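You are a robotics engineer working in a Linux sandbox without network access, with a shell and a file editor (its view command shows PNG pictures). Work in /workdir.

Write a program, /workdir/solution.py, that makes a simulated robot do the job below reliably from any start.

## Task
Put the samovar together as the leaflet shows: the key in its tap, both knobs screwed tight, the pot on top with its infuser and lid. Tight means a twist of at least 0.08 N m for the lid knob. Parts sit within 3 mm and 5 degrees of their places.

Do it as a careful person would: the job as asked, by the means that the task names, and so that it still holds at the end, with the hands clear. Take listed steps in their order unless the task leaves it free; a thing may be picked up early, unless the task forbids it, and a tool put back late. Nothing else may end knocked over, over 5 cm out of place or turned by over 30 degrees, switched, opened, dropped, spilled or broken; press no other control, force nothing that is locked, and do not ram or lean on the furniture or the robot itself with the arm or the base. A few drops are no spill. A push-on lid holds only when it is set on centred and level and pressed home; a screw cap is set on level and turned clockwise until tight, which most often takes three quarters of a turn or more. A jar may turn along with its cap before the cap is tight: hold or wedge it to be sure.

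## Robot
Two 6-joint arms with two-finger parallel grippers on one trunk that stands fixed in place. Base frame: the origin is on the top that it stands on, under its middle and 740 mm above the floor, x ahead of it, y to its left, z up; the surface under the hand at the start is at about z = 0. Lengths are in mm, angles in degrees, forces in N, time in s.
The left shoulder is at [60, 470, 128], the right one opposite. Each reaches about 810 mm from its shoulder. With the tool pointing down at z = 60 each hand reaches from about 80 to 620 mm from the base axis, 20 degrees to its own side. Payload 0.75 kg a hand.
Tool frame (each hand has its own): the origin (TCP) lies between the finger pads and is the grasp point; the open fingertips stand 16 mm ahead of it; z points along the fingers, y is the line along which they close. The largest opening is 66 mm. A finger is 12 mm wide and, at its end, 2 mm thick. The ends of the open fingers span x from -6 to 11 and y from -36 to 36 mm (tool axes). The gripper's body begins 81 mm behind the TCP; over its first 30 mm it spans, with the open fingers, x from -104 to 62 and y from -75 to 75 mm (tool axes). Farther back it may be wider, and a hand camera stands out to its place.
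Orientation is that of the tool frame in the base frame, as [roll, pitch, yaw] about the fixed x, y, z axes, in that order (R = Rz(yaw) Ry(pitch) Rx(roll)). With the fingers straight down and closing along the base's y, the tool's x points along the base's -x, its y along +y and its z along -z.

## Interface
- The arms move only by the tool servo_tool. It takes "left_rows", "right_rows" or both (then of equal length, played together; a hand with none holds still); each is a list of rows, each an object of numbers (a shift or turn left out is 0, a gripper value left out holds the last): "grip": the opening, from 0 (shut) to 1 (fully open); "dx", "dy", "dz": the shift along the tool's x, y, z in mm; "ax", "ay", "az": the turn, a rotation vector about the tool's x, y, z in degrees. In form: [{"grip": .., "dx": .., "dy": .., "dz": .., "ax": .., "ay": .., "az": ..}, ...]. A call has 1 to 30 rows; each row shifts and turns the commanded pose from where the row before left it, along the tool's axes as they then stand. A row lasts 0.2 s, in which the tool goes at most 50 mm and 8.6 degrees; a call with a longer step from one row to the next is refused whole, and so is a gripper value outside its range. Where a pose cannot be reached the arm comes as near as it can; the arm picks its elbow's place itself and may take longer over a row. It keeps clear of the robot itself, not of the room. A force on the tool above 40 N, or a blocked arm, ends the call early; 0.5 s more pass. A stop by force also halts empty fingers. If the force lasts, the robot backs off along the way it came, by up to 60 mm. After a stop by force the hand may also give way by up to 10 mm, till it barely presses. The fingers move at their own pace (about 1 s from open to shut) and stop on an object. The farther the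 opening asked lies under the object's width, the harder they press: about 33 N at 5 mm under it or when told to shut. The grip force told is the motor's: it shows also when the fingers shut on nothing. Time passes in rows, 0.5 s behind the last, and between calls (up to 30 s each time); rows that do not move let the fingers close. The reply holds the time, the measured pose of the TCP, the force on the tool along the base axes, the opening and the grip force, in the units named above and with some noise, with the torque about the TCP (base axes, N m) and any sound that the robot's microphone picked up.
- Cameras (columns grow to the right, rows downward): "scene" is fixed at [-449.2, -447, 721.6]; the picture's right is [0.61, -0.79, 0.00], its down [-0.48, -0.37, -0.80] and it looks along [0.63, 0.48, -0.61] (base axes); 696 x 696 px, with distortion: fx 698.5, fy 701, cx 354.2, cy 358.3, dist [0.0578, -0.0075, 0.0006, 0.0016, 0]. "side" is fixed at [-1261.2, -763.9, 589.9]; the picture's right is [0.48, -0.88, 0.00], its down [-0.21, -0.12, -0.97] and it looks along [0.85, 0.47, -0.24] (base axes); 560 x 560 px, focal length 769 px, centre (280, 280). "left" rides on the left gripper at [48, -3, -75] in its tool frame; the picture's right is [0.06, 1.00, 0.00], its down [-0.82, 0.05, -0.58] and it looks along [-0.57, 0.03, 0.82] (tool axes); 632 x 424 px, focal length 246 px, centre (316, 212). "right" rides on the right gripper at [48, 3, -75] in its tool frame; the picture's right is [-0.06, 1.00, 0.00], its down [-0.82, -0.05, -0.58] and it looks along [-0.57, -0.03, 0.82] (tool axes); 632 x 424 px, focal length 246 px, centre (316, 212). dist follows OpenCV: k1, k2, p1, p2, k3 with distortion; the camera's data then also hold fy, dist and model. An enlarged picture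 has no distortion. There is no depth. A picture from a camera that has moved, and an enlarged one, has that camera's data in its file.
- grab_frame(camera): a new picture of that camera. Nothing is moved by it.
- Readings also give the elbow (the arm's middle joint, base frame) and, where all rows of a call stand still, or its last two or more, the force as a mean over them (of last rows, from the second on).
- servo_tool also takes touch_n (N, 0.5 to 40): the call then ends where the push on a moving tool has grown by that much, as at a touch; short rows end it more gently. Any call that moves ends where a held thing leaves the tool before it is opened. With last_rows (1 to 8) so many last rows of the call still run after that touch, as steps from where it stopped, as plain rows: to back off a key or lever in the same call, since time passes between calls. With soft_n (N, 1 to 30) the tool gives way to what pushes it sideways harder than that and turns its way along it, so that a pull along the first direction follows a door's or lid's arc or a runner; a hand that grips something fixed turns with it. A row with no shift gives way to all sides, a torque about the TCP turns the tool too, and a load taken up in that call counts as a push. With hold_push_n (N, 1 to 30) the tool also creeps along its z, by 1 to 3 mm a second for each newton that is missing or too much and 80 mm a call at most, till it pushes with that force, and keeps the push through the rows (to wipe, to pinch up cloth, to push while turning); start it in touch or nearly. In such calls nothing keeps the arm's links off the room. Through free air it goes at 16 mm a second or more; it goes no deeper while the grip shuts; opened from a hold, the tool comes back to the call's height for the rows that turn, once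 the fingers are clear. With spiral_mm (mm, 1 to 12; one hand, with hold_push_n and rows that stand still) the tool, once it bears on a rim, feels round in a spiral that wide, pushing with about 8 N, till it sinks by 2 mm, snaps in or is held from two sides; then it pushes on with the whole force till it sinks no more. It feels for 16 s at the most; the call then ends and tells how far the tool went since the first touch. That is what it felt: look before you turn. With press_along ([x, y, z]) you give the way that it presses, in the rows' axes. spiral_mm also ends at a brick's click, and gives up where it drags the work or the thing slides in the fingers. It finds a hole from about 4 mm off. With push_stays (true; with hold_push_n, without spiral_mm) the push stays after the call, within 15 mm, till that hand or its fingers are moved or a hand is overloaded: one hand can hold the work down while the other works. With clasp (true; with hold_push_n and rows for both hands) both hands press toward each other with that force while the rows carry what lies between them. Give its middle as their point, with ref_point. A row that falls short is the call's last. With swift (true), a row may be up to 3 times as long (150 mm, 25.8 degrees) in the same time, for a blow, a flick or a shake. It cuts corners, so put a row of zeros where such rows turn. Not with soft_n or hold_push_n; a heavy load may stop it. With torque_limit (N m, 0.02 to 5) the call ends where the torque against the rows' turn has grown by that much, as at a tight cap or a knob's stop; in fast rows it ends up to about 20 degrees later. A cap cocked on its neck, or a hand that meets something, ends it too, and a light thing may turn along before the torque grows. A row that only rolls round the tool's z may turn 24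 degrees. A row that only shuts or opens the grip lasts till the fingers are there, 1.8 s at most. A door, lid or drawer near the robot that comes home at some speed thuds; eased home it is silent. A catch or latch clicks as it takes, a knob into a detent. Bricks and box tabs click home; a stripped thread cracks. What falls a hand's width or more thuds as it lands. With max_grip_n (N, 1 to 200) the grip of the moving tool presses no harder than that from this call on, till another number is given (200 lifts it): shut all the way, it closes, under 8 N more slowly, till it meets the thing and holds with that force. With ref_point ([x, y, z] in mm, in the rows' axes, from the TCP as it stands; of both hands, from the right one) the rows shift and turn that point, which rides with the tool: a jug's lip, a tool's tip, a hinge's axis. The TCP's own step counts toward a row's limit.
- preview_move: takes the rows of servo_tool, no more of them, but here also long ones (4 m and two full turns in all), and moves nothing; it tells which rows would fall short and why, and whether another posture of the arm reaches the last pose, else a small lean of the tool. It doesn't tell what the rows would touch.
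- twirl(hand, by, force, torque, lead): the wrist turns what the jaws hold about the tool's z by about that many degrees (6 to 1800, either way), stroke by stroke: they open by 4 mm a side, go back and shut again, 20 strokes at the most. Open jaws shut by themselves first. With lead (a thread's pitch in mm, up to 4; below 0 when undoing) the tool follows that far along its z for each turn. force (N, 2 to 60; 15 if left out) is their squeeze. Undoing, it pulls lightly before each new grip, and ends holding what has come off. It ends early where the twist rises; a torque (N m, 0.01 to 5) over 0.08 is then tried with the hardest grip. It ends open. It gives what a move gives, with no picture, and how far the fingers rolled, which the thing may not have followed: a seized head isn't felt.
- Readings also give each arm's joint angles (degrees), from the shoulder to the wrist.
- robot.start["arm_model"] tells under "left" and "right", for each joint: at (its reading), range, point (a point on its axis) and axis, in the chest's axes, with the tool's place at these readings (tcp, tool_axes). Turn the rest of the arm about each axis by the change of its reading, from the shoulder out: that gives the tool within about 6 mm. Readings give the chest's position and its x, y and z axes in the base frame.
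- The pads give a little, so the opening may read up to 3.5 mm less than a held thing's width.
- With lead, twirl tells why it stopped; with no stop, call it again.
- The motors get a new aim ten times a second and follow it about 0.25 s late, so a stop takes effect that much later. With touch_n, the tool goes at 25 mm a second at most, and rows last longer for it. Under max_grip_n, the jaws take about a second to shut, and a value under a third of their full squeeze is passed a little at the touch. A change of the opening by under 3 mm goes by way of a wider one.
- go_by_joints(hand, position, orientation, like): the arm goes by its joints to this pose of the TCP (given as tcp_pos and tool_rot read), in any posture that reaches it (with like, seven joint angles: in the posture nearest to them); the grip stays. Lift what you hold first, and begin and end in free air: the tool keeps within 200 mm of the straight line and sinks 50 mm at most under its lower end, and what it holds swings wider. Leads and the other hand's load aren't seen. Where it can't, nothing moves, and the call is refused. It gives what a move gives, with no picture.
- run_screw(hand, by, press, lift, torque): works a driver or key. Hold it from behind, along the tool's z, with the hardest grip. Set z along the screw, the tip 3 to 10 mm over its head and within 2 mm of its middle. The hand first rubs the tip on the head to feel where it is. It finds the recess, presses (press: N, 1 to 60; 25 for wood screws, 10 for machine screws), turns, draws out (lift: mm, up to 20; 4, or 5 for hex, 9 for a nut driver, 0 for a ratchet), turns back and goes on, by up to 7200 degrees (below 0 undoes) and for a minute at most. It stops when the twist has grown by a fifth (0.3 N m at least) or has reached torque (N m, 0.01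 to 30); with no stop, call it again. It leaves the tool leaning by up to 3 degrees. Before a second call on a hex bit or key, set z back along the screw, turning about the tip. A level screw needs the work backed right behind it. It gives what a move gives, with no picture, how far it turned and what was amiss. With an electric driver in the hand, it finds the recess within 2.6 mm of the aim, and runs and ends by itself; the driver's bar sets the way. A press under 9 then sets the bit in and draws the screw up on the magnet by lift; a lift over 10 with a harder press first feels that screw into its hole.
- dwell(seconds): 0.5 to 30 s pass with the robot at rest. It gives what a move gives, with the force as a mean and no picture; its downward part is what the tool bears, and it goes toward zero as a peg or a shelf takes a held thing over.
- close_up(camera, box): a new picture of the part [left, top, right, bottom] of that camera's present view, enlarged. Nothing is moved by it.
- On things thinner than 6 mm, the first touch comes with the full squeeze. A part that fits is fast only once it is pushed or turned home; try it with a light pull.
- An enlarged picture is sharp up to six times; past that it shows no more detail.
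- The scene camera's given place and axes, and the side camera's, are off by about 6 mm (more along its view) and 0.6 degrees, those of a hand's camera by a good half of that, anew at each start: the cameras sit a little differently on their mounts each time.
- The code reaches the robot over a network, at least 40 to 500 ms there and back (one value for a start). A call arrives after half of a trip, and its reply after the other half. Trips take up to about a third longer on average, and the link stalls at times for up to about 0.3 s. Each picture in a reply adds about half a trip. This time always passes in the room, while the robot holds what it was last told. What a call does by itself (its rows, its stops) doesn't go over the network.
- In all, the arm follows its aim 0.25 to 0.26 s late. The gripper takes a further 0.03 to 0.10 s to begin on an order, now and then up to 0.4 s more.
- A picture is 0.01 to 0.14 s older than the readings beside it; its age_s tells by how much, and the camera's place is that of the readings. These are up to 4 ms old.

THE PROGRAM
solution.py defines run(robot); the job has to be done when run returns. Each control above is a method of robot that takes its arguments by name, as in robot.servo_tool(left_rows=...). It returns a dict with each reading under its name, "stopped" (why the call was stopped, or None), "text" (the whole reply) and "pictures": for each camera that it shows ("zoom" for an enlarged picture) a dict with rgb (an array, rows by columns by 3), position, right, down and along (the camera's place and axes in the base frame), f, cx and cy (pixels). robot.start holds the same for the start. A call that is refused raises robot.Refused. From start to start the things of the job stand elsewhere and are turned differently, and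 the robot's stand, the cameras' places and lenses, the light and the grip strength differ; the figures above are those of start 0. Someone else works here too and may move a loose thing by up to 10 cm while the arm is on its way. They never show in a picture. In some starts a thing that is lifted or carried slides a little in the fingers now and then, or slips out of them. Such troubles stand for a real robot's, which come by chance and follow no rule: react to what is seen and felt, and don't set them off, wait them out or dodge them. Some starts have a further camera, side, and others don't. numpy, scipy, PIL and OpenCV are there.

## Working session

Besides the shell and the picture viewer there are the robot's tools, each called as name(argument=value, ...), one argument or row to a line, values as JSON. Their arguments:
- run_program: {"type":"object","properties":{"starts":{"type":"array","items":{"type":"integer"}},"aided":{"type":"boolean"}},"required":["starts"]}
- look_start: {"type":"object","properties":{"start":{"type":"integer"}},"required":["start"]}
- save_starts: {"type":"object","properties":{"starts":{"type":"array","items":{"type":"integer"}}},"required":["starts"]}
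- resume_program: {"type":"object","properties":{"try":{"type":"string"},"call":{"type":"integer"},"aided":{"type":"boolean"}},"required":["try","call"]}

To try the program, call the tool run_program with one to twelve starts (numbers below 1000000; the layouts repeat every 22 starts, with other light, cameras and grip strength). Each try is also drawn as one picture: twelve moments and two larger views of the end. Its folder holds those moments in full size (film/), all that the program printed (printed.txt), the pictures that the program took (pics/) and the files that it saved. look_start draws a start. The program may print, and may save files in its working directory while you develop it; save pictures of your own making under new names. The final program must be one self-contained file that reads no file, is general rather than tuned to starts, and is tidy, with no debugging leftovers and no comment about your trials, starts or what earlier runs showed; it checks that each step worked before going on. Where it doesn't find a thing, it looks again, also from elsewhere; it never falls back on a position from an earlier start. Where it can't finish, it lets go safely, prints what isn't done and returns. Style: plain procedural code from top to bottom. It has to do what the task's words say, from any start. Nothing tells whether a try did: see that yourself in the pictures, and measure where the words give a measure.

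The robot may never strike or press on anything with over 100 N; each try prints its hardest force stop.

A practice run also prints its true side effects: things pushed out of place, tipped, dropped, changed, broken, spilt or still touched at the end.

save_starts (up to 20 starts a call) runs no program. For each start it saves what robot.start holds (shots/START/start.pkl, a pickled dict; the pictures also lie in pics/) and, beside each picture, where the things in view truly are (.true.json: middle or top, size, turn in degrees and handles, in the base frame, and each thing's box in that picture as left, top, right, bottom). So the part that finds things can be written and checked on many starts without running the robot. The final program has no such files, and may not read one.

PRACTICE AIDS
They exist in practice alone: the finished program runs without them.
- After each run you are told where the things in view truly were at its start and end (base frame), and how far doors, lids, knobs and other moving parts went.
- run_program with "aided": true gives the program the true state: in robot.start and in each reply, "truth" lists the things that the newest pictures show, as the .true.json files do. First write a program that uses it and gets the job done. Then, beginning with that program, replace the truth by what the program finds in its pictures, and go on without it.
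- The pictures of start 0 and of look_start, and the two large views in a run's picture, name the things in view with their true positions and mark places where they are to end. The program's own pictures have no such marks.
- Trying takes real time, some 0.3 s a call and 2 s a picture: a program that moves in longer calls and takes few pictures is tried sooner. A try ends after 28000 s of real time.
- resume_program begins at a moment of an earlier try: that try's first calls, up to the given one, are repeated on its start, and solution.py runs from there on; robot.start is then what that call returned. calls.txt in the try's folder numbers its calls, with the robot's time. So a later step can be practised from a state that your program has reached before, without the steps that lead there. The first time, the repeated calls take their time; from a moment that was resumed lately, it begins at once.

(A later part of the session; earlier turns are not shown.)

```bash
cd /workdir && cat p/6_moving.py
```

```text
# ---------------------------------------------------------------- keeping clear

FULL_GAP = 66.3
# Upright cylinders round the trunk, and the fence that keeps the hands off the standing leaflet.
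TRUNK = [(0, 0, 55, 0, 60), (0, 0, 42, 60, 120), (-25, 0, 40, 120, 250), (-75, 0, 55, 250, 800)]
FENCE_X, FENCE_SLOPE, FENCE_TOP = 365, 0.35, 280


def finger_points(gap):
    sections = [(z, -1.4 - 0.36 * (16 - z), 8.2 + 0.2 * (16 - z), 0.1 * (16 - z), 2.4 + 0.43 * (16 - z))
                for z in (16, 8, 0, -10, -22, -35, -50, -65)]
    return np.array([(x, side * (gap / 2 + y), z) for z, x0, x1, y0, y1 in sections
                     for x in (x0, (x0 + x1) / 2, x1) for y in (y0, y1) for side in (1, -1)])


HAND_POINTS = np.array([(x, y, z) for x in (-45, -10, 30, 62) for y in (-75, -38, 0, 38, 75) for z in (-81, -125)]
                       + [(x, y, z) for x in (-104, -75) for y in (-35, 0, 35) for z in (-81, -125)]
                       + [(x, y, -66) for x in (40, 60) for y in (-12, 12)], float)


def link_points(frames):
    """Middles of balls, 40 mm in radius, that cover the upper arm, the forearm and the wrist."""
    shoulder, elbow, wrist, tool = [frames[i][:3, 3] for i in (1, 2, 4, 5)]
    return np.r_[np.linspace(shoulder, elbow, 7), np.linspace(elbow, wrist, 7)[1:], [0.7 * wrist + 0.3 * tool]]


def bulk_at(name, T):
    if lean(T) > FALLEN:
        corners, middle = moved(T, corners_of(name)), moved(T, middle_of(name)[0])[:2]
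        return [(*middle, np.linalg.norm(corners[:, :2] - middle, axis=1).max(), *np.sort(corners[:, 2])[[0, -1]])]
    return [(*moved(T, (x, y, foot))[:2], r, T[2, 3] + foot, T[2, 3] + top)
            for x, y, r, foot, top in PARTS[name]['bulk']]


def obstacles(cell, hand, but=()):
    """Upright cylinders round all that a hand has to avoid."""
    found = TRUNK + [(*cell[h]['shoulder'][:2], 90, 0, 130) for h in HANDS]
    for name in parts_known(cell):
        if name not in but and not rides_on(cell, name, hand):
            found += bulk_at(name, where(cell, name))
    if 'body' not in cell['pose']:
        found.append((250, 0, 150, 0, 190))
    other = cell[OTHER[hand]]
    frames = arm_frames(other, other['joints'])
    found += [(x, y, 50, z - 50, z + 50) for x, y, z in link_points(frames)[3:]]
    points = moved(frames[-1], np.r_[HAND_POINTS[::3], finger_points(other['gap'])[::12]])
    return np.array(found + [(x, y, 28, z - 28, z + 28) for x, y, z in points])


def room_round(points, cylinders):
    """Least distance from the points to the cylinders, the table and the fence."""
    x, y, z = points.T[:, :, None]
    aside = np.hypot(x - cylinders[:, 0], y - cylinders[:, 1]) - cylinders[:, 2]
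    above = np.maximum(cylinders[:, 3] - z, z - cylinders[:, 4])
    apart = np.hypot(np.maximum(aside, 0), np.maximum(above, 0)) + np.minimum(np.maximum(aside, above), 0)
    fence = np.max([FENCE_X + FENCE_SLOPE * z - x, z - FENCE_TOP, -y], 0)
    return min(apart.min(initial=1e3), z.min() - TRAY_FLOOR, fence.min())


def held_points(cell, hand):
    """Points round what the hand holds, in the tool's frame."""
    rings = [moved(cell['pose'][name], ring(r, z, 16) + (x, y, 0))
             for name in parts_known(cell) if cell['parent'][name] == hand
             for x, y, r, foot, top in PARTS[name]['bulk'] for z in (foot, top)]
    return np.vstack([np.zeros((0, 3)), *rings])


def joints_for(cell, hand, T):
    """The joint readings at which the tool truly is at T."""
    return arm_joints(cell[hand], inv(cell['pose'][hand + ' stand']) @ T) - cell[hand]['error']


def ease(cell, hand, joints):
    """How far, in degrees, a posture is from the joints' limits and from where the waist must swing."""
    reach = LINKS[1] * np.sin(np.radians(joints[1])) + LINKS[2] * np.sin(np.radians(joints[1] + joints[2]))
    return min((joints - LOWEST).min(), (HIGHEST - joints).min(), (reach - 65) / 3)


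def room(cell, hand, joints, points, cylinders):
    """Clearance of the arm, the hand and further points that ride with the tool."""
    frames = [cell['pose'][hand + ' stand'] @ frame for frame in arm_frames(cell[hand], joints + cell[hand]['error'])]
    links, body = link_points(frames), moved(frames[-1], np.r_[HAND_POINTS, points])
    own = (np.linalg.norm(body[:, None] - links[:5], axis=2) - (82, 70, 60, 55, 55)).min()
    foot = np.linalg.norm(arm_frames(cell[hand], joints)[-1][:2, 3] - cell[hand]['shoulder'][:2]) - 106
    return min(room_round(body, cylinders), room_round(links[5:], cylinders) - 40, own, foot)


# ---------------------------------------------------------------- moving

SLACK = np.array([0.15, 1.0, 0.4, 0.15, 0.2, 0.15])  # what a joint's command loses where it turns back


def note_reply(cell, reply):
    cell['reply'] = reply
    for hand in HANDS:
        note_joints(cell, hand, read_tool(reply, hand))
        cell[hand]['gap'] = reply[hand + '_finger_gap']


def drive(cell, hand, postures, **options):
    """Commands the arm through these joint readings, one a row; True if a torque limit ended it."""
    arm = cell[hand]
    for first in range(0, len(postures), 30):
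        rows = []
        for joints in postures[first:first + 30]:
            T = arm_frames(arm, joints)[-1]
            rows.append(dict(zip(('dx', 'dy', 'dz', 'ax', 'ay', 'az'), between(arm['command'], T).tolist())))
            arm['way'] = np.clip(arm['way'] + 2 * (joints - arm_joints(arm, arm['command'])) / SLACK, -1, 1)
            arm['command'] = T
        reply = cell['robot'].servo_tool(**{hand + '_rows': rows}, **options)
        note_reply(cell, reply)
        if reply['stopped'] or 'out of reach' in reply['text']:
            arm['command'] = read_tool(reply, hand)
            if 'torque_limit' in options and 'torque' in (reply['stopped'] or ''):
                return True
            short = re.findall(r'short by ([\d.]+) mm and ([\d.]+) degrees', reply['text'])
            if reply['stopped'] or np.array(short or 99, float).max() > 8:
                raise RuntimeError(reply['stopped'] or 'a pose was out of reach')
    return False


def set_gap(cell, hand, gap):
    rows = [dict(grip=float(np.clip(gap / FULL_GAP, 0, 1))), {}]
    note_reply(cell, cell['robot'].servo_tool(**{hand + '_rows': rows}))


def paced(arm, corners, speed):
    """Postures, one a row, along straight stretches in joint space, easing in and out."""
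    fine = np.vstack([np.linspace(a, b, 30) for a, b in zip(corners, corners[1:])])
    tools = [arm_frames(arm, joints)[-1] for joints in fine]
    steps = np.array([between(A, B) for A, B in zip(tools, tools[1:])])
    cost = np.max([np.linalg.norm(steps[:, :3], axis=1) / speed, np.linalg.norm(steps[:, 3:], axis=1) / 7,
                   abs(np.diff(fine, axis=0)).max(1) / 9], 0)
    done = np.r_[0, np.cumsum(cost + 1e-9)]
    count = int(done[-1]) + 4
    pace = np.minimum(np.minimum(np.arange(count) + 1, count - np.arange(count)), 3)
    marks = np.cumsum(pace) / pace.sum() * done[-1]
    return list(np.array([np.interp(marks, done, column) for column in fine.T]).T)


def find_route(cell, hand, goal):
    """The shortest chain of clear stretches in joint space to a tool pose, by way of raised and random postures."""
    arm, cylinders, rng = cell[hand], obstacles(cell, hand), np.random.default_rng(0)
    points = np.r_[finger_points(arm['gap']), held_points(cell, hand)]
    ends = arm['joints'], joints_for(cell, hand, goal)
    end_room = [room(cell, hand, joints, points, cylinders) for joints in ends]

    def is_free(joints):
        wanted = min([22] + [space - 2 + abs(joints - end).max() for space, end in zip(end_room, ends)])
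        return room(cell, hand, joints, points, cylinders) >= wanted

    @cache
    def is_clear(a, b):
        return all(map(is_free, np.linspace(nodes[a], nodes[b], int(abs(nodes[b] - nodes[a]).max() / 2.5) + 2)[1:]))

    nodes = [joints_for(cell, hand, pose((0, 0, up)) @ T) for up in (20, 40, 80, 130, 200)
             for T in (where(cell, hand), goal)]
    nodes += list(np.linspace(*ends, 300) + rng.normal(0, 1, (300, 6)) * (20, 25, 25, 15, 25, 15))
    nodes = np.array([*ends, *(joints for joints in nodes if ease(cell, hand, joints) > -3 and is_free(joints))])
    lengths = np.linalg.norm((nodes[:, None] - nodes) * (2, 2, 2, 1, 1, 0.5), axis=2) + 15
    for _ in range(1500):
        before, chain = dijkstra(lengths, indices=0, return_predecessors=True)[1], [1]
        while chain[0] > 0:
            chain.insert(0, before[chain[0]])
        if chain[0] < 0:
            break
        blocked = next((stretch for stretch in zip(chain, chain[1:]) if not is_clear(*stretch)), None)
        if blocked is None:
            return nodes[chain]
        lengths[blocked] = np.inf
    raise RuntimeError('no clear way')


def travel(cell, hand, goal):
    """Goes to a tool pose through free air, more slowly with a load."""
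    arm, route = cell[hand], find_route(cell, hand, goal)
    route[0] = arm_joints(arm, arm['command'])
    drive(cell, hand, paced(arm, route, 25 if len(held_points(cell, hand)) else 40) + [route[-1]] * 3)


def slack_for(arm, step):
    """What must be added to a step of the joints' commands to overcome their friction."""
    return SLACK / 2 * (np.sign(step) - arm['way']) * np.minimum(abs(step) / 0.2, 1)


def glide(cell, hand, goal, speed=8):
    """Goes to a tool pose in a straight line, keeping the lead that the command has over the joints."""
    arm, T = cell[hand], where(cell, hand)
    twist = between(T, goal)
    count = int(max(np.linalg.norm(twist[:3]) / speed, np.linalg.norm(twist[3:]) / 3)) + 1
    path = [joints_for(cell, hand, twisted(T, twist * (k + 1) / count)) for k in range(count)]
    if ease(cell, hand, path[-1]) < -6:
        raise RuntimeError('a pose was out of reach')
    lead = arm_joints(arm, arm['command']) - arm['joints'] + slack_for(arm, path[-1] - arm['joints'])
    drive(cell, hand, [joints + lead for joints in path + path[-1:] * 2])


def steer(cell, hand, miss, point):
    """One small step that moves a frame riding with the tool by a twist, sparing joints that would turn back."""
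    arm = cell[hand]
    weight = np.array([1, 1, 1, 1.5, 1.5, 1.2])
    slopes = weight[:, None] * (adjoint(inv(point)) @ arm_slopes(arm_frames(arm, arm['joints'] + arm['error'])))
    damping = np.full(6, 0.3)
    for _ in range(2):
        step = np.linalg.solve(slopes.T @ slopes + np.diag(damping), slopes.T @ (weight * miss))
        damping = 0.3 + 3 * (SLACK * (np.sign(step) - arm['way'])) ** 2
    step, before = step * (abs(step) > 0.025), arm['joints']
    drive(cell, hand, [arm_joints(arm, arm['command']) + np.clip(step + slack_for(arm, step), -2.5, 2.5)] * 3)
    arm['way'] = np.where((arm['joints'] - before) * np.sign(step) > 0.08, np.sign(step), arm['way'])


def settle(cell, hand, goal, point, within=0.6, along=1.5):
    """Steers till a frame riding with the tool is at the goal; along its z it may be farther off."""
    for _ in range(10):
        miss = between(where(cell, hand) @ point, goal)
        if np.hypot(*miss[:2]) < within and abs(miss[2]) < along and np.linalg.norm(miss[3:]) < 1.2:
            return
        miss[2] -= np.clip(miss[2], -along / 2, along / 2)
        steer(cell, hand, 0.75 * miss, point)


def vantage(cell, hand, target, distance, sights, bearing=0, keep_off=()):
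    """A free tool pose whose camera sees a point past the fingers, as near to the wishes as can be.

    sights are angles from straight down, the best first; bearing turns the view away from the arm's own line.
    """
    arm, cylinders = cell[hand], np.array([*obstacles(cell, hand), *keep_off])
    points = np.r_[finger_points(FULL_GAP), held_points(cell, hand)]
    outward = np.degrees(np.arctan2(*(np.asarray(target) - arm['shoulder'])[1::-1]))
    best, best_merit = None, -np.inf
    for rank, sight in enumerate(sights):
        for aside in range(-90, 91, 15):
            for farther in (0, 30, 60):
                spot_in_tool = arm['mount'][:3, 3] + (distance + farther) * rot((0, -12, 0))[:, 2]
                T = pointing(target, outward + bearing + aside, sight - 12) @ pose(-spot_in_tool)
                joints = joints_for(cell, hand, T)
                margin = min(ease(cell, hand, joints) - 2, room(cell, hand, joints, points, cylinders) - 25)
                merit = min(margin, 10) - 4 * rank - abs(aside) / 6 - farther / 6
                if margin > 0 and merit > best_merit:
                    best, best_merit = T, merit
    return best


def park(cell, hand):
    goal = pointing((210, 300 * SIDE[hand], 260), -48 * SIDE[hand], 0)
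    if abs(joints_for(cell, hand, goal) - cell[hand]['joints']).max() > 4:
        travel(cell, hand, goal)
```

```bash
cd /workdir && sed -n 1,330p p/7_job.py
```

```text
# ---------------------------------------------------------------- finding the parts

LOOSE = dict(left=('lid', 'key', 'left knob', 'right knob'), right=('pot', 'crown', 'pot lid', 'infuser'))
# Points on the left side of the table that are looked at in turn; those on the right mirror them.
SURVEY = [(170, 255), (75, 295), (70, 200), (250, 210), (190, 350), (140, 130), (300, 320), (300, 130), (0, 300),
          (120, 20), (10, 140), (400, 170), (400, 320), (390, 20)]


def survey(cell, hand, names):
    """Looks at place after place on the hand's side till these parts are found, first where they were lost."""
    hints = [place for name, place in cell['lost'].items() if name in names and name not in cell['pose']]
    for x, y in hints + [(x, y * SIDE[hand]) for x, y in SURVEY]:
        if all(name in cell['pose'] for name in names) and cell[hand]['measured']:
            return
        park(cell, OTHER[hand])
        goal = vantage(cell, hand, (x, y, 0), 250, (10, 0, 20, -10, 30))
        if goal is not None:
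            travel(cell, hand, goal)
            cell[hand]['measured'] = cell[hand]['measured'] or look_at_fingers(cell, hand)
            spot(cell, hand, names)


def find_part(cell, name):
    """Searches the side of the table where a part belongs or was lost and, if need be, the other one."""
    own = 'left' if name in LOOSE['left'] else 'right'
    first = own if name not in cell['lost'] or cell['lost'][name][1] * SIDE[own] > 0 else OTHER[own]
    survey(cell, first, LOOSE[own])
    survey(cell, OTHER[first], [name])
    if name not in cell['pose']:
        raise RuntimeError('it was not found')


def find_body(cell, hands):
    """Finds the samovar and its tap from above."""
    for x, y in ((250, 10), (200, 60), (300, -60), (200, -60), (300, 60)):
        for hand in hands:
            park(cell, OTHER[hand])
            goal = vantage(cell, hand, (x, y, 150), 290, (25, 35, 45))
            if goal is None:
                continue
            travel(cell, hand, goal)
            spot(cell, hand, ['body'])
            if 'body' in cell['pose']:
                if 'tap' not in cell['pose']:
                    set_thing(cell, 'tap', 'body', pose(PARTS['tap']['seat']), spread(0.4, 0.7, 0.7, 0.2, 0.2, 0.2))
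                if look(cell, hand, 'tap'):
                    return
                forget(cell, 'body')
    raise RuntimeError('the samovar was not found')


def measure_body(cell, hands):
    """Finds the samovar and looks at it from several sides, which also shows the errors of the arms' readings."""
    find_body(cell, hands)
    for hand in hands:
        park(cell, OTHER[hand])
        for bearing in (-30, 30):
            goal = vantage(cell, hand, moved(where(cell, 'body'), (0, -20, 120)), 250, (30, 40, 50), bearing)
            if goal is not None:
                travel(cell, hand, goal)
                for name in ('body', 'tap'):
                    look(cell, hand, name)


def look_round(cell, hand, name):
    """Makes sure that the neighbours of a loose part still stand where they were."""
    near = [other for other in LOOSE[hand] if other != name and cell['parent'].get(other, 'unknown') is None
            and share_visible(cell, hand, other) > 0.6]
    picture = photo(cell, hand) if near else None
    gone = [other for other in near
            if match_part(cell, hand, picture, other)[0] < GOOD_FIT and not look(cell, hand, other)]
    for other in gone:
        lose(cell, other)
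    if gone:
        raise RuntimeError('things beside it have been moved')


# ---------------------------------------------------------------- gripping

FEASIBLE = -8  # the least merit of a grip that is tried


def nearer_hand(cell, name):
    return min(HANDS, key=lambda hand: np.linalg.norm(where(cell, name)[:3, 3] - cell[hand]['shoulder']))


def width_at(name, grip):
    """How wide a part is between the fingers at a grip: the tool's pose in the part's frame."""
    height = moved(grip, PARTS[name]['pad'])[2]
    return min(PARTS[name]['pinches'], key=lambda pinch: abs(pinch[0][2] - height))[1]


def open_gap(name, width):
    return min(width + (9 if 'knob' in name else 14), FULL_GAP)


def grip_merit(cell, hand, name, T, grip, rise, cylinders):
    """How well a grip suits a part at T, going straight up and backing off: clear of things, easy for the joints."""
    fingers, own, merit = finger_points(open_gap(name, width_at(name, grip))), np.array(bulk_at(name, T)), np.inf
    for tool in (T @ grip, pose((0, 0, rise)) @ T @ grip, T @ grip @ pose((0, 0, -55))):
        joints = joints_for(cell, hand, tool)
        margin = ease(cell, hand, joints)
        if margin < 0:
            return -np.inf
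        off_table = moved(inv(tool), np.maximum(moved(tool, fingers), (-np.inf, -np.inf, 20)))
        space = min(room(cell, hand, joints, off_table, cylinders), room_round(moved(tool, HAND_POINTS), own))
        merit = min(merit, min(margin, 25) / 2.5 + min(space, 18) - 10 * max(4 - space, 0)
                    - abs(joints[3]) / 12 - abs(joints[5]) / 60)
    return merit


def grips_round(name, point, tilt):
    """The grips with one tilt all round a part's axis; a rim can be pinched on either side of the hand."""
    azimuths = (90, 270) if name == 'key' else range(0, 360, 15)
    return [[pose(turn=(0, 0, a)) @ pointing(p, 0, tilt) @ pose(np.negative(PARTS[name]['pad'])) for a in azimuths]
            for p in {point, (point[0], -point[1], point[2])}]


def times_failed(cell, tool):
    return sum(np.linalg.norm(between(tool, other)) < 9 for other in cell['failed'])


def plan_grip(cell, hand, name):
    """The grip that suits both the part's place and its seat best, if any; near the shoulder it leans inward."""
    part, here, seat = PARTS[name], where(cell, name), seat_of(cell, name)
    cylinders = obstacles(cell, hand, [name])
    wished = np.interp(np.hypot(*(here[:2, 3] - cell[hand]['shoulder'][:2])), (123, 150), (-40, 0))
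    best, best_merit = None, -30
    for tilt in part['tilts']:
        for grips in grips_round(name, part['grip'], tilt):
            picks, places = [[grip_merit(cell, hand, name, T, grip, rise, cylinders) for grip in grips]
                             for T, rise in ((here, 45), (seat, part['entry'] + 25))]
            for grip, pick, place in zip(grips, picks, places):
                place = place if part['symmetry'] == 360 else max(places)
                merit = min(pick, place) + 0.3 * (pick + place) - max(tilt - wished, 2 * (wished - tilt)) / (3 if wished else 6)
                merit -= 15 * times_failed(cell, here @ grip)
                if merit > best_merit and place > 0:
                    best, best_merit = grip, merit
    return best


def plan_pinch(cell, hand, name):
    """A grip on a fallen part from which the hand can seat it or stand it up, or else at least move it."""
    here, cylinders = where(cell, name), obstacles(cell, hand, [name])
    floor, options = moved(here, corners_of(name))[:, 2].min(), []
    for point, width, tilts in PARTS[name]['pinches']:
        for tilt in {*tilts, *np.negative(tilts)}:
            for grip in sum(grips_round(name, point, tilt), []):
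                tool = here @ grip
                if tool[2, 2] < -0.5 and abs(tool[2, 1]) < (0.2 if width > 10 else 0.4):
                    back = max(floor + 1.5 - moved(tool, finger_points(width))[:, 2].min(), 0) / -tool[2, 2]
                    grip = grip @ pose((0, 0, -back))
                    merit = grip_merit(cell, hand, name, here, grip, 45, cylinders)
                    if merit > FEASIBLE and back < 6:
                        options.append((max(abs(tilt), 40) + back + 15 * times_failed(cell, here @ grip) - merit, grip))
    grips = [grip for _, grip in sorted(options, key=lambda option: option[0])]
    for grip in grips[:12]:
        if plan_turn(cell, hand, name, grip) is not None or plan_rest(cell, hand, name, grip, [0]) is not None:
            return grip
    return grips[0] if grips else None


def plan_turn(cell, hand, name, grip):
    """Of the headings that a part may have on its seat, the one that suits the hand best, if any does."""
    part, cylinders, seat = PARTS[name], obstacles(cell, hand, [name]), seat_of(cell, name)
    if width_at(name, grip) != part['pinches'][0][1] or lean(grip) < 117:
        return None
    turns = [pose(turn=(0, 0, angle)) for angle in range(0, 360, part['symmetry'] or 10)]
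    merits = [grip_merit(cell, hand, name, seat @ turn, grip, part['entry'] + 25, cylinders) for turn in turns]
    return turns[np.argmax(merits)] if max(merits) > FEASIBLE else None


def holds(cell, hand):
    return abs(cell[hand]['gap'] - cell['width'] + 1) < min(3.5, cell['width'] / 2)


def must_see(cell, hand, name):
    """Measures a part again, and gives up the place of a loose one if it has gone."""
    if look(cell, hand, name) is False:
        if cell['parent'][name] is None:
            lose(cell, name)
        raise RuntimeError('it is no longer where it was')


def take_hold(cell, hand, name, grip):
    """Closes in on a part, looking at it on the way, and shuts the fingers on it."""
    tool = pose()
    cell.update(width=width_at(name, grip), mishaps=0)
    park(cell, OTHER[hand])
    cell['failed'].append(where(cell, name) @ grip)
    travel(cell, hand, where(cell, name) @ grip @ pose((0, 0, -55)))
    set_gap(cell, hand, open_gap(name, cell['width']))
    must_see(cell, hand, name)
    if cell['parent'][name] is None:
        look_round(cell, hand, name)
    settle(cell, hand, where(cell, name) @ grip @ pose((0, 0, -45)), tool, 2, 10)
    cell['task'] = hand, name
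    glide(cell, hand, where(cell, name) @ grip @ pose((0, 0, -22)))
    must_see(cell, hand, name)
    settle(cell, hand, where(cell, name) @ grip @ pose((0, 0, -18)), tool, 1.2, 6)
    glide(cell, hand, where(cell, name) @ grip @ pose((0, 0, -3)), 5)
    settle(cell, hand, where(cell, name) @ grip, tool, 0.7, 0.9)
    if np.linalg.norm(between(where(cell, hand), where(cell, name) @ grip)[:3]) > 5:
        raise RuntimeError('the fingers did not get to it')
    set_gap(cell, hand, 0)
    if not holds(cell, hand):
        raise RuntimeError('the grip missed')
    cell['failed'].pop()


def choose_grip(cell, name):
    """The hand and the grip for a part: the nearer hand if it can get at it."""
    plan = plan_pinch if lean(where(cell, name)) > FALLEN else plan_grip
    for hand in (nearer_hand(cell, name), OTHER[nearer_hand(cell, name)]):
        park(cell, OTHER[hand])
        grip = plan(cell, hand, name)
        if grip is not None:
            return hand, grip
    raise RuntimeError('no grip is in reach')


def pick_up(cell, name):
    """Finds a part, grips it, lifts it and measures how it sits in the fingers."""
    find_part(cell, name)
    hand, grip = choose_grip(cell, name)
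    take_hold(cell, hand, name, grip)
    here = where(cell, name)
    if cell['parent'][name] is None:
        floor = moved(here, corners_of(name))[:, 2].min()
        cell['emptied'].append((PARTS[name]['size'], (*moved(here, middle_of(name)[0])[:2], floor)))
        if name == 'key' and lean(here) < FALLEN:
            set_thing(cell, 'holder', None, here, spread(1, 1, 0.3, 0, 0, 0))
    hand_over(cell, name, hand, held_doubt(name, 1))
    glide(cell, hand, pose((0, 0, 45)) @ where(cell, hand), 6)
    loosen(cell, hand, spread(0.02, 0.2, 0.2, 0.1, 0.2, 0.1))
    if not measure_load(cell, hand, name):
        raise RuntimeError('it is not seen in the hand')


def measure_load(cell, hand, name):
    """Measures the part in the hand, allowing more and more for its having slid; False if it is not seen."""
    for scale in (0.3, 2, 4):
        loosen(cell, name, held_doubt(name, scale))
        if holds(cell, hand) and look(cell, hand, name):
            return True
    return False


# ---------------------------------------------------------------- setting down

def seat_of(cell, name):
    """A part's place on its support: upright, with the samovar's heading, and as near its axis as may be."""
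    part, body = PARTS[name], where(cell, 'body')
    place = moved(where(cell, part['support']), part['seat'])
    inward = (body[:3, 3] - place) * (1, 1, 0)
    return pose(place + unit(inward) * min(np.linalg.norm(inward), part.get('play', 0)), (0, 0, heading(body)))


def release_height(cell, name):
    """How far over its seat a part is let go: where the thread begins, or where the fingertips meet the pot."""
    if name == 'infuser':
        tips = moved(inv(cell['pose'][name]), [(x, 0, 16) for x in (-1.4, 8.2)])
        return max(PARTS[name]['entry'] - tips[:, 2].min(), 0)
    return THREAD * ('knob' in name)


def lower(cell, hand, point, seat):
    """Lowers a frame of the load along a seat's axis till the load rests; returns its height over the seat."""
    heights, pushes = [], []
    for _ in range(70):
        miss = between(where(cell, hand) @ point, seat)
        heights.append(-miss[2])
        pushes.append(cell['reply'][hand + '_mean force'][2])
        stalled = sum(height - heights[-1] < 1.2 for height in heights[:-1])
        push = pushes[-1] - max(np.median(pushes), 2)
        if heights[-1] < -1.5 or stalled > (2 if heights[-1] < 1.5 else 4 if push > 0 else 8) or (stalled and push > 5):
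            break
        miss *= 0.6
        miss[2] = -2
        steer(cell, hand, miss, point)
    return heights[-1]


def look_at_stack(cell, eye, name, enough):
    """Measures the two parts that bear a part."""
    support = PARTS[name]['support']
    return [look(cell, eye, below, enough) for below in (support, PARTS[support].get('support')) if below]


def bring_home(cell, hand, name, turn):
    """Carries the held part over its seat and lowers it till it rests there."""
    entry = PARTS[name]['entry']

    def seat(up):
        return pose((0, 0, up)) @ seat_of(cell, name) @ turn

    def measure():
        if not measure_load(cell, hand, name):
            raise RuntimeError('it is not seen in the hand')
        seen = look_at_stack(cell, OTHER[hand], name, 0.4) + look_at_stack(cell, hand, name, 0.3)
        if False in seen and True not in seen:
            forget(cell, 'body')
            raise RuntimeError('the samovar is no longer where it was')
        look(cell, OTHER[hand], name, 0.45)

    travel(cell, hand, seat(entry + 25) @ inv(cell['pose'][name]))
    for _ in range(3):
        measure()
        settle(cell, hand, seat(entry + 18), cell['pose'][name], 2, 8)
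        glide(cell, hand, seat(entry + 7) @ inv(cell['pose'][name]), 4)
        measure()
        settle(cell, hand, seat(entry + 5), cell['pose'][name], 0.6, 2.5)
        height = lower(cell, hand, cell['pose'][name], seat(release_height(cell, name)))
        loosen(cell, 'body', spread(0.5, 0.5, 0, 0, 0, 0.2))
        if height < (5 if name == 'infuser' else 2.5):
            return
        glide(cell, hand, seat(entry + 20) @ inv(cell['pose'][name]), 4)
        loosen(cell, hand, PLAY / 4)
    raise RuntimeError('it did not go into its place')


def let_go(cell, hand, name):
    set_gap(cell, hand, open_gap(name, cell['width']))
    glide(cell, hand, where(cell, hand) @ pose((0, 0, -55)), 6)
    cell['task'] = None


def ways_down(cell, name, grip, tilt):
    """Poses for a part with this tilt between the fingers: where parts as large have been, or in its holder."""
    part, corners = PARTS[name], corners_of(name)
```

```bash
cd /workdir && sed -n 331,640p p/7_job.py; cat trace.py; cat tr.sh
```

```text
    turns = [pose(turn=(0, 0, a)) @ pose(turn=tilt * unit(grip[:3, 1] * (1, 1, 0))) for a in range(0, 360, 15)]
    if name == 'key' and tilt == 0 and 'holder' in cell['pose']:
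        return [pose(where(cell, 'holder')[:3, 3]) @ turn for turn in turns]
    if abs(tilt) > part['rights'] and min(abs(abs(tilt) - np.abs(part['lies']))) > 12:
        return []
    return [resting(name, turn, spot, corners) for size, spot in cell['emptied'] if size >= part['size']
            for turn in turns if (turn @ grip)[2, 2] < -0.4]


def plan_rest(cell, hand, name, grip, tilts):
    """A free pose on the table for a part, with the first of the tilts that the hand can give it, if any."""
    part, corners = PARTS[name], corners_of(name)[::5]
    for tilt in tilts:
        cylinders = obstacles(cell, hand, [name] + ['holder'] * (name == 'key' and tilt == 0))
        best, best_merit = None, -np.inf
        for T in ways_down(cell, name, grip, tilt):
            merit = grip_merit(cell, hand, name, T, grip, 45, cylinders)
            if merit > FEASIBLE and room_round(moved(T, corners) + (0, 0, 20), cylinders) > 10:
                if abs(tilt) > max(part['rights'], FALLEN):
                    for turn, slant in ((0, 40), (180, -30)):
                        tool = pointing(moved(T, part['grip']), np.degrees(np.arctan2(*-T[1::-1, 2])) + turn, slant)
                        merit += max(grip_merit(cell, hand, name, T, inv(T) @ tool, 45, cylinders), -30)
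                if merit > best_merit:
                    best, best_merit = T, merit
        if best is not None:
            return best


def set_down(cell, hand, name):
    """Puts the held part on the table, to be found and gripped anew."""
    park(cell, OTHER[hand])
    rest = plan_rest(cell, hand, name, inv(cell['pose'][name]), sorted(range(-175, 181, 5), key=abs))
    if rest is None:
        raise RuntimeError('there is no place to put it down')
    level = inv(rest) @ pose(rest[:3, 3])
    travel(cell, hand, pose((0, 0, 40)) @ rest @ inv(cell['pose'][name]))
    measure_load(cell, hand, name)
    if name == 'key' and lean(rest) < FALLEN and look(cell, hand, 'holder'):
        rest[:3, 3] = where(cell, 'holder')[:3, 3]
    settle(cell, hand, pose(rest[:3, 3] + (0, 0, 28)), cell['pose'][name] @ level, 0.8, 5)
    lower(cell, hand, cell['pose'][name] @ level, pose(rest[:3, 3] - (0, 0, 4)))
    lose(cell, name)
    let_go(cell, hand, name)


def watch(cell, hand, name, seat):
    """Brings the other hand to where its camera sees the part go onto its seat."""
    other = OTHER[hand]
    points = moved(seat @ inv(cell['pose'][name]), np.r_[HAND_POINTS[::3], [(0, 0, 0)]])
    keep_off = [(x, y, 45, z - 40, z + 110) for x, y, z in points] + bulk_at(name, pose((0, 0, 30)) @ seat)
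    goal = vantage(cell, other, moved(seat, (0, 0, 15 + PARTS[name]['entry'])), 170 + PARTS[name]['size'],
                   (65, 55, 75, 45, 35), 0, keep_off)
    if goal is not None:
        travel(cell, other, goal)


def is_seated(cell, hand, name, rise):
    """Measures where a part has come to rest on its support, and tells whether that is this far over its seat."""
    part = PARTS[name]
    place = inv(where(cell, part['support'])) @ pose((0, 0, rise)) @ seat_of(cell, name)
    place = pose(place[:3, 3], (0, 0, heading(place) if part['symmetry'] else 0))
    set_thing(cell, name, part['support'], place, spread(2, 2, 2, 2, 2, 3 if part['symmetry'] else 0.01))
    loosen(cell, hand, PLAY / 4)
    for eye in (hand, OTHER[hand]):
        look(cell, eye, part['support'], 0.4)
    if not any([look(cell, eye, name) for eye in (hand, OTHER[hand])]):
        loosen(cell, name, spread(3, 3, 6, 8, 8, 8 if part['symmetry'] else 0))
        if not any([look(cell, eye, name) for eye in (hand, OTHER[hand])]):
            return None
    off = between(place, cell['pose'][name])
    return bool(np.linalg.norm(off[:3]) < 3 and np.linalg.norm(off[3:]) < 4.5)


def look_again(cell, name, rise):
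    """Checks from another side a part that was left on its support; one that is not seen there is lost."""
    hand = nearer_hand(cell, name)
    goal = vantage(cell, hand, moved(seat_of(cell, name), (0, 0, 20)), 190, (45, 35, 55, 25))
    if goal is not None:
        travel(cell, hand, goal)
    seated = is_seated(cell, hand, name, rise)
    if seated is None:
        lose(cell, name)
    return seated


def get_in_hand(cell, name):
    """Grips a part, setting it down and gripping anew till the grip suits its seat. Returns the hand and the turn."""
    for _ in range(5):
        if cell['parent'].get(name) not in HANDS:
            pick_up(cell, name)
        hand = cell['parent'][name]
        turn = plan_turn(cell, hand, name, inv(cell['pose'][name]))
        if turn is not None:
            return hand, turn
        set_down(cell, hand, name)
    raise RuntimeError('no grip suits its place')


def fit_part(cell, name):
    """Takes a part from where it is to its seat."""
    rise = THREAD * ('knob' in name)
    if cell['parent'].get(name) == PARTS[name]['support'] and look_again(cell, name, rise):
        return
    hand, turn = get_in_hand(cell, name)
    watch(cell, hand, name, seat_of(cell, name) @ turn)
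    bring_home(cell, hand, name, turn)
    hand_over(cell, name, PARTS[name]['support'], np.zeros((6, 6)))
    let_go(cell, hand, name)
    if not is_seated(cell, hand, name, rise):
        raise RuntimeError('it is not seen to sit right')


# ---------------------------------------------------------------- screwing the knobs on

TIGHT = 0.145  # N m beyond the friction of a free turn; the task asks for 0.08
ROLL = np.eye(6)[5]
LID_SHIFT = spread(0.7, 0.7, 0.1, 0.1, 0.1, 2)


def twist_felt(cell, hand):
    return -np.dot(cell['reply'][hand + '_wrist_torque'], read_tool(cell['reply'], hand)[:3, 2])


def roll_on(cell, hand, pace, free):
    """Rolls the wrist clockwise to its limit, degree by degree where the twist rises; True once the knob is tight."""
    arm, careful, felt = cell[hand], 0, [0, 0]
    posture = arm_joints(arm, arm['command']) * (1 - ROLL)
    while arm['joints'][5] < HIGHEST[5] - 8 or (careful and arm['joints'][5] < HIGHEST[5]):
        roll = arm_joints(arm, arm['command'])[5]
        if careful:
            drive(cell, hand, [posture + (roll + 1) * ROLL] * 2)
            careful -= 1
            felt.append(twist_felt(cell, hand))
            if np.mean(felt[-3:]) > np.median(free) + TIGHT:
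                return True
        else:
            angles = np.minimum(np.arange(roll + pace, HIGHEST[5] - 3 + pace, pace)[:29], HIGHEST[5] - 3)
            rows = [posture + angle * ROLL for angle in (*angles, angles[-1])]
            if drive(cell, hand, rows, torque_limit=0.07) or twist_felt(cell, hand) > np.median(free) + 0.08:
                careful = 25
            else:
                free.append(twist_felt(cell, hand))
    return False


def bear_down(cell, hand, depth):
    """Commands the tool to this depth under where it is, which makes the soft arm press."""
    arm = cell[hand]
    lowered = pose((0, 0, read_tool(cell['reply'], hand)[2, 3] - depth - arm['command'][2, 3])) @ arm['command']
    drive(cell, hand, [np.r_[arm_joints(arm, lowered)[:5], arm['joints'][5]]] * 3)


def turn_stroke(cell, hand, pace, free):
    """One stroke of the wrist, pressing down so that the lid stays put; True once the knob is tight."""
    bear_down(cell, hand, 9)
    tight = roll_on(cell, hand, pace, free)
    bear_down(cell, hand, -2)
    return tight


def over_knob(cell, hand, name):
    """The upright tool pose on a knob with the wrist wound back as far as it goes."""
    grip = pointing(KNOB['grip'], 0, 0) @ pose((0, 0, -11))
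    tools = [pose(where(cell, name)[:3, 3], (0, 0, turn)) @ grip for turn in range(0, 360, 5)]
    return min(tools, key=lambda tool: (joints_for(cell, hand, tool)[5] - LOWEST[5] - 4) % 360)


def grip_again(cell, hand, name):
    """Opens, winds the wrist back, measures the knob and shuts on it again."""
    arm = cell[hand]
    set_gap(cell, hand, open_gap(name, cell['width']))
    joints = arm_joints(arm, arm['command'])
    wound = np.r_[joints[:5], joints_for(cell, hand, over_knob(cell, hand, name))[5]]
    drive(cell, hand, [*np.linspace(joints, wound, int(abs(wound - joints)[5] / 8) + 3), wound, wound])
    loosen(cell, hand, PLAY)
    loosen(cell, 'lid', LID_SHIFT / 4)
    loosen(cell, name, spread(0, 0, 0.7, 0, 0, 0))
    must_see(cell, hand, name)
    look(cell, hand, 'lid', 0.2)
    settle(cell, hand, over_knob(cell, hand, name), pose(), 1, 1.2)
    set_gap(cell, hand, 0)
    if not holds(cell, hand):
        raise RuntimeError('the grip missed')


def look_at_lid(cell, hand):
    """Measures the lid, its knobs and the samovar from one place above them."""
    goal = vantage(cell, hand, moved(where(cell, 'lid'), (0, -10, 0)), 215, (25, 15, 35))
    if goal is not None:
        travel(cell, hand, goal)
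    loosen(cell, hand, PLAY)
    loosen(cell, 'lid', 2 * LID_SHIFT + spread(0, 0, 1, 1, 1, 4))
    for name in ('body', 'tap', 'left knob', 'right knob', 'lid'):
        if rides_on(cell, name, 'body'):
            look(cell, hand, name, 0.25)


def screw_tight(cell, name):
    """Screws a knob that stands on its stud down, stroke by stroke, more slowly as it nears the lid."""
    if cell['parent'].get(name) != 'lid':
        fit_part(cell, name)
    hand, free = nearer_hand(cell, name), [0.04]
    set_thing(cell, name, 'lid', pose((0, 0, THREAD / 2)) @ pose(PARTS[name]['seat']), spread(0.3, 0.3, 2, 1, 1, 0.01))
    take_hold(cell, hand, name, inv(where(cell, name)) @ over_knob(cell, hand, name))
    for pace in (8, 8, 8, 5, 3, 3, 3, 3):
        if turn_stroke(cell, hand, pace, free):
            let_go(cell, hand, name)
            look_at_lid(cell, hand)
            if not is_seated(cell, hand, name, 0):
                raise RuntimeError('it is not seen to sit right')
            return
        grip_again(cell, hand, name)
    raise RuntimeError('it does not get tight')


def square_lid(cell, name):
    """Where the lid has turned along with a knob, turns it back by its chimney."""
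    hand = max(HANDS, key=lambda hand: -abs(where(cell, hand)[1, 3] - where(cell, name)[1, 3]))
    for _ in range(3):
        if lean(cell['pose'][name]) > 3 or cell['parent'][name] != 'body':
            fit_part(cell, name)
            look_at_lid(cell, hand)
        if abs(heading(cell['pose'][name])) < 2.2:
            return
        hand, grip = choose_grip(cell, name)
        take_hold(cell, hand, name, grip)
        point = inv(where(cell, hand)) @ where(cell, name)
        for _ in range(4):
            steer(cell, hand, between(where(cell, hand) @ point, seat_of(cell, name)) * (0.7, 0.7, 0, 0, 0, 0.8), point)
        set_thing(cell, name, 'body', pose(PARTS[name]['seat']), LID_SHIFT)
        let_go(cell, hand, name)
        look_at_lid(cell, hand)
    if abs(heading(cell['pose'][name])) > 4:
        raise RuntimeError('it stays turned')


# ---------------------------------------------------------------- the job

STEPS = [(fit_part, 'key'), (fit_part, 'lid'), (square_lid, 'lid'),
         (fit_part, 'left knob'), (screw_tight, 'left knob'), (square_lid, 'lid'),
         (fit_part, 'right knob'), (screw_tight, 'right knob'), (square_lid, 'lid'),
         (fit_part, 'crown'), (fit_part, 'pot'), (fit_part, 'infuser'), (fit_part, 'pot lid')]


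def recover(cell):
    """After a mishap: goes on once with a part that is still seen in the hand, else puts it down or lets go."""
    if cell['task'] is None:
        return
    hand, name = cell['task']
    loosen(cell, hand, PLAY)
    if cell['parent'].get(name) == hand:
        set_gap(cell, hand, 0)
        if holds(cell, hand):
            cell['mishaps'] += 1
            if not measure_load(cell, hand, name) or cell['mishaps'] > 1:
                set_down(cell, hand, name)
            return
        if 'body' in cell['pose'] and np.hypot(*between(seat_of(cell, name), where(cell, name))[:2]) < 30:
            hand_over(cell, name, PARTS[name]['support'], np.zeros((6, 6)))
        else:
            lose(cell, name)
    let_go(cell, hand, name)


def prepare(cell):
    """Finds whatever is not known: the parts on both sides, and the samovar."""
    for hand in HANDS:
        if not cell[hand]['measured']:
            park(cell, hand)
            survey(cell, hand, LOOSE[hand])
    if 'body' not in cell['pose']:
        measure_body(cell, [hand for hand in HANDS if not len(held_points(cell, hand))])


def attempt(cell, step, name, tries):
    """Does a step, recovering from its mishaps; True if it is done."""
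    for _ in range(tries):
        try:
            recover(cell)
            step(cell, name)
            return True
        except (RuntimeError, cell['robot'].Refused) as trouble:
            print(f'{name}: {trouble}')
    return False


def withdraw(cell, hand):
    """Puts down whatever the hand holds and takes it out of the way."""
    for name in parts_known(cell):
        if cell['parent'][name] == hand:
            set_down(cell, hand, name)
    park(cell, hand)


def run(robot):
    cell, to_do = new_cell(robot), list(STEPS)

    def next_step(cell, name):
        prepare(cell)
        to_do[0][0](cell, name)

    while to_do and attempt(cell, next_step, to_do[0][1], 6):
        del to_do[0]
    for hand in HANDS:
        attempt(cell, withdraw, hand, 3)
    if to_do:
        print('Not done:', ', '.join(dict.fromkeys(name for _, name in to_do)))
    else:
        print('The samovar is put together.')


# ---- development tracing
import pickle as _pk, traceback as _tb
np.set_printoptions(precision=1,suppress=True,linewidth=200)
_LOG=[]; _C={}; _OUT=open('trace.txt','w')
def say(*a): print(f"[{_C.get('n',0)}]",*a,file=_OUT,flush=True)
def _wrap(name,after=None,before=None):
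    f=globals()[name]
    def g(*a,**k):
        if before: before(*a,**k)
        r=f(*a,**k)
        if after: after(r,*a,**k)
        return r
    globals()[name]=g
def _photo(r,cell,hand,*a): _C['pic']=_C.get('pic',-1)+1; r['id']=_C['pic']
def _match(r,cell,hand,picture,name,search=None):
    sh,(sl,ex,tw,left)=r; T=relative(cell,hand+' camera',name)[0]
    sig=float(np.sqrt(tw@np.linalg.inv(ex)@tw)); W=where(cell,name)[:3,:3]
    say(f"  see {hand} {name} #{len(_LOG)} share {sh:.2f} sig {sig:.1f} d",W@tw[:3],W@tw[3:],'search' if search is not None else '')
    view=inv(where(cell,hand+' camera'))
    _LOG.append(dict(hand=hand,name=name,pid=picture['id'],pic=dict(picture,rgb=cv2.imencode('.jpg',picture['rgb'],[1,97,cv2.IMWRITE_JPEG_SAMPLING_FACTOR,cv2.IMWRITE_JPEG_SAMPLING_FACTOR_444])[1]),T=T,fit=twisted(T,tw),expected=ex,share=sh,search=search,parent=dict(cell['parent']),truth=dict(_C.get('truth',{})),call=_C.get('n',0),
        poses={n:view@where(cell,n) for n in parts_known(cell)+list(HANDS)},view=view,gaps={h:cell[h]['gap'] for h in HANDS},joints=cell[hand]['joints'].copy(),way=cell[hand]['way'].copy()))
_wrap('photo',_photo); _wrap('match_part',_match)
_wrap('look',lambda r,c,h,n,*a: r is None and say('  unseen',h,n))
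_wrap('look_at_fingers',lambda r,c,h: say('fingers',h,r,between(c[h]['mount'],c['pose'][h+' camera'])))
_wrap('confirm',lambda r,c,h,n,p: say('confirm',h,n,r,p[:3,3],round(lean(p)),(where(c,n)[:3,3],round(heading(where(c,n)),1),'lean',round(lean(where(c,n)),1),_tr(n)) if r else ''))
def _tr(n): return [(t['centre'],t['tilt']) for k,t in _C.get('truth',{}).items() if n.split()[-1] in k and (n!='lid' or k=='samovar lid')]
def _plan(r,c,h,n): say('plan',h,n,None) if r is None else say('plan',h,n,'tilt',round(np.degrees(np.arctan2(-r[2,0],-r[2,2]))),'tool',round(180-lean(where(c,n)@r)),'joints',joints_for(c,h,where(c,n)@r))
_wrap('plan_grip',_plan); _wrap('plan_pinch',_plan)
_wrap('plan_rest',lambda r,c,h,n,g,t: len(t)>1 and r is not None and say('REST',h,n,r[:3,3],'lean',round(lean(r)),'joints',joints_for(c,h,r@g)))
_wrap('plan_turn',lambda r,c,h,n,g: r is not None and say('turn',h,n,round(heading(r)),'joints',joints_for(c,h,seat_of(c,n)@r@g)))
_wrap('travel',lambda r,c,h,g: say('travel',h,g[:3,3],'miss',between(where(c,h),g)))
_wrap('settle',lambda r,c,h,g,p,*a: say('settle',_C['n']-_C['n0'],'miss',between(where(c,h)@p,g)),lambda *a:_C.update(n0=_C['n']))
_wrap('set_gap',lambda r,c,h,g: say('gap',h,round(g,1),c[h]['gap'],c['reply'][h+'_gripper_force']))
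def _steer(r,c,h,m,p):
    if _C.get('seat') is not None: say('   low',between(_C['seat'],where(c,h)@p),c['reply'][h+'_mean force'])
_wrap('steer',_steer)
_wrap('lower',lambda r,*a:(_C.update(seat=None),say('lowered',round(r,1))),lambda c,h,n,s,*a,**k:_C.update(seat=s))
_cs=is_seated
def is_seated(c,h,n,rise):
    try: return _cs(c,h,n,rise)
    finally:
        if n in c['pose']: say('SEAT',n,between(seat_of(c,n),where(c,n))[[0,1,2,5]],'lean',round(lean(where(c,n)),1),'lidyaw',round(heading(c['pose']['lid']),1),'TRUTH',' '.join(f"{k.split()[-1][:5]}:{t['centre'][0]:.0f},{t['centre'][1]:.0f},{t['foot_top_z'][0]:.0f}/{t['yaw']:.0f}/{t['tilt']}" for k,t in _C.get('truth',{}).items() if t['centre'][2]>90 and 'leaflet' not in k))
_wrap('new_cell',lambda r,rb:_C.update(cell=r))
_DR=[]
def _tk(c):
    T=_C.get('truth',{}); k=[t for n,t in T.items() if 'knob' in n and t['centre'][2]>150]; h=where(c,c['task'][0])[:3,3]
    k=min(k,key=lambda t:np.linalg.norm(t['centre']-h)) if k else dict(yaw=0)
    return f"lid {T['samovar lid']['yaw']-T['brass samovar']['yaw']:.0f} knob {(k['yaw']-T['samovar lid']['yaw'])%360:.0f}" if 'samovar lid' in T else ''
def _drive(r,c,h,ps,**k):
    a=c[h]; rp=c['reply']; _DR.append(dict(call=_C['n'],hand=h,n=len(ps),cmd=arm_joints(a,a['command']),q=a['joints'].copy(),way=a['way'].copy(),err=a['error'].copy(),f=rp.get(h+'_mean force',rp[h+'_ft_force']),tq=rp[h+'_wrist_torque'],t=rp.get('t')))
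    if _C.get('rolling'): say('ROLL' if k else 'roll','STOP' if r else '',round(a['joints'][5],1),round(twist_felt(c,h),3),'fz',round(_DR[-1]['f'][2]),_tk(c))
_wrap('drive',_drive)
_wrap('roll_on',lambda r,*a:_C.update(rolling=0),lambda *a:_C.update(rolling=1))
_wrap('let_go',lambda r,c,h,n:_C.update(rolling=0))
_wrap('look_at_lid',lambda r,c,h: say('LID',between(pose(PARTS['lid']['seat']),c['pose']['lid']),[(t['centre'],t['yaw']) for n,t in _C.get('truth',{}).items() if n in('samovar lid','brass samovar','tap key')]))
_print=print
def print(*a,**k):
    _print(*a,**k)
    if not k and 'cell' in _C: say('TROUBLE',*a,[(n,t['centre'],t['tilt']) for n,t in _C.get('truth',{}).items() if a and (str(a[0]).split(':')[0].split() or ['?'])[-1] in n])
_run=run
class _Spy:
    def __init__(s,r): s.r=r; s.start=r.start; s.Refused=r.Refused
    def __getattr__(s,k):
        def f(**a):
            _C['n']=_C.get('n',0)+1; r=getattr(s.r,k)(**a)
            T=_C.setdefault('truth',{}); new=r.get('truth') or []
            if any(t['name']=='lid knob' for t in new): [T.pop(n) for n in list(T) if 'knob' in n]
            for i,t in enumerate(new): T[t['name']+(str(i) if t['name']=='lid knob' else '')]=t
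            odd=[l for l in r['text'].split('\n') if not l.startswith(('t:','left_','right_','chest ','left joints allow','right joints allow')) and 'f, cx and cy' not in l and l.strip()]
            if (r['stopped'] or odd) and k!='grab_frame': say('!!',k,r['stopped'],odd)
            if k=='twirl': say('twirl',a,r[a['hand']+'_tcp_pos'],r[a['hand']+'_tool_rot'],r[a['hand']+'_finger_gap'])
            return r
        return f
def run(robot):
    try: _run(_Spy(robot))
    except Exception: say(_tb.format_exc()); print(_tb.format_exc()[-300:])
    c=_C['cell']; say('END',{n:(where(c,n)[:3,3].round(1).tolist(),round(heading(where(c,n)),1)) for n in parts_known(c)},[c[h]['error'] for h in HANDS])
    _pk.dump(_LOG,open('log.pkl','wb')); _pk.dump(_DR,open('drive.pkl','wb'))
#!/bin/bash
# brief trace: tr.sh RUN START [regex] [width]
grep -E "SEAT|TROUBLE|lowered|!!|Error|${3:-XXXX}" runs/$1_start$2/trace.txt | grep -v "the torque grew" | cut -c1-${4:-200}
```

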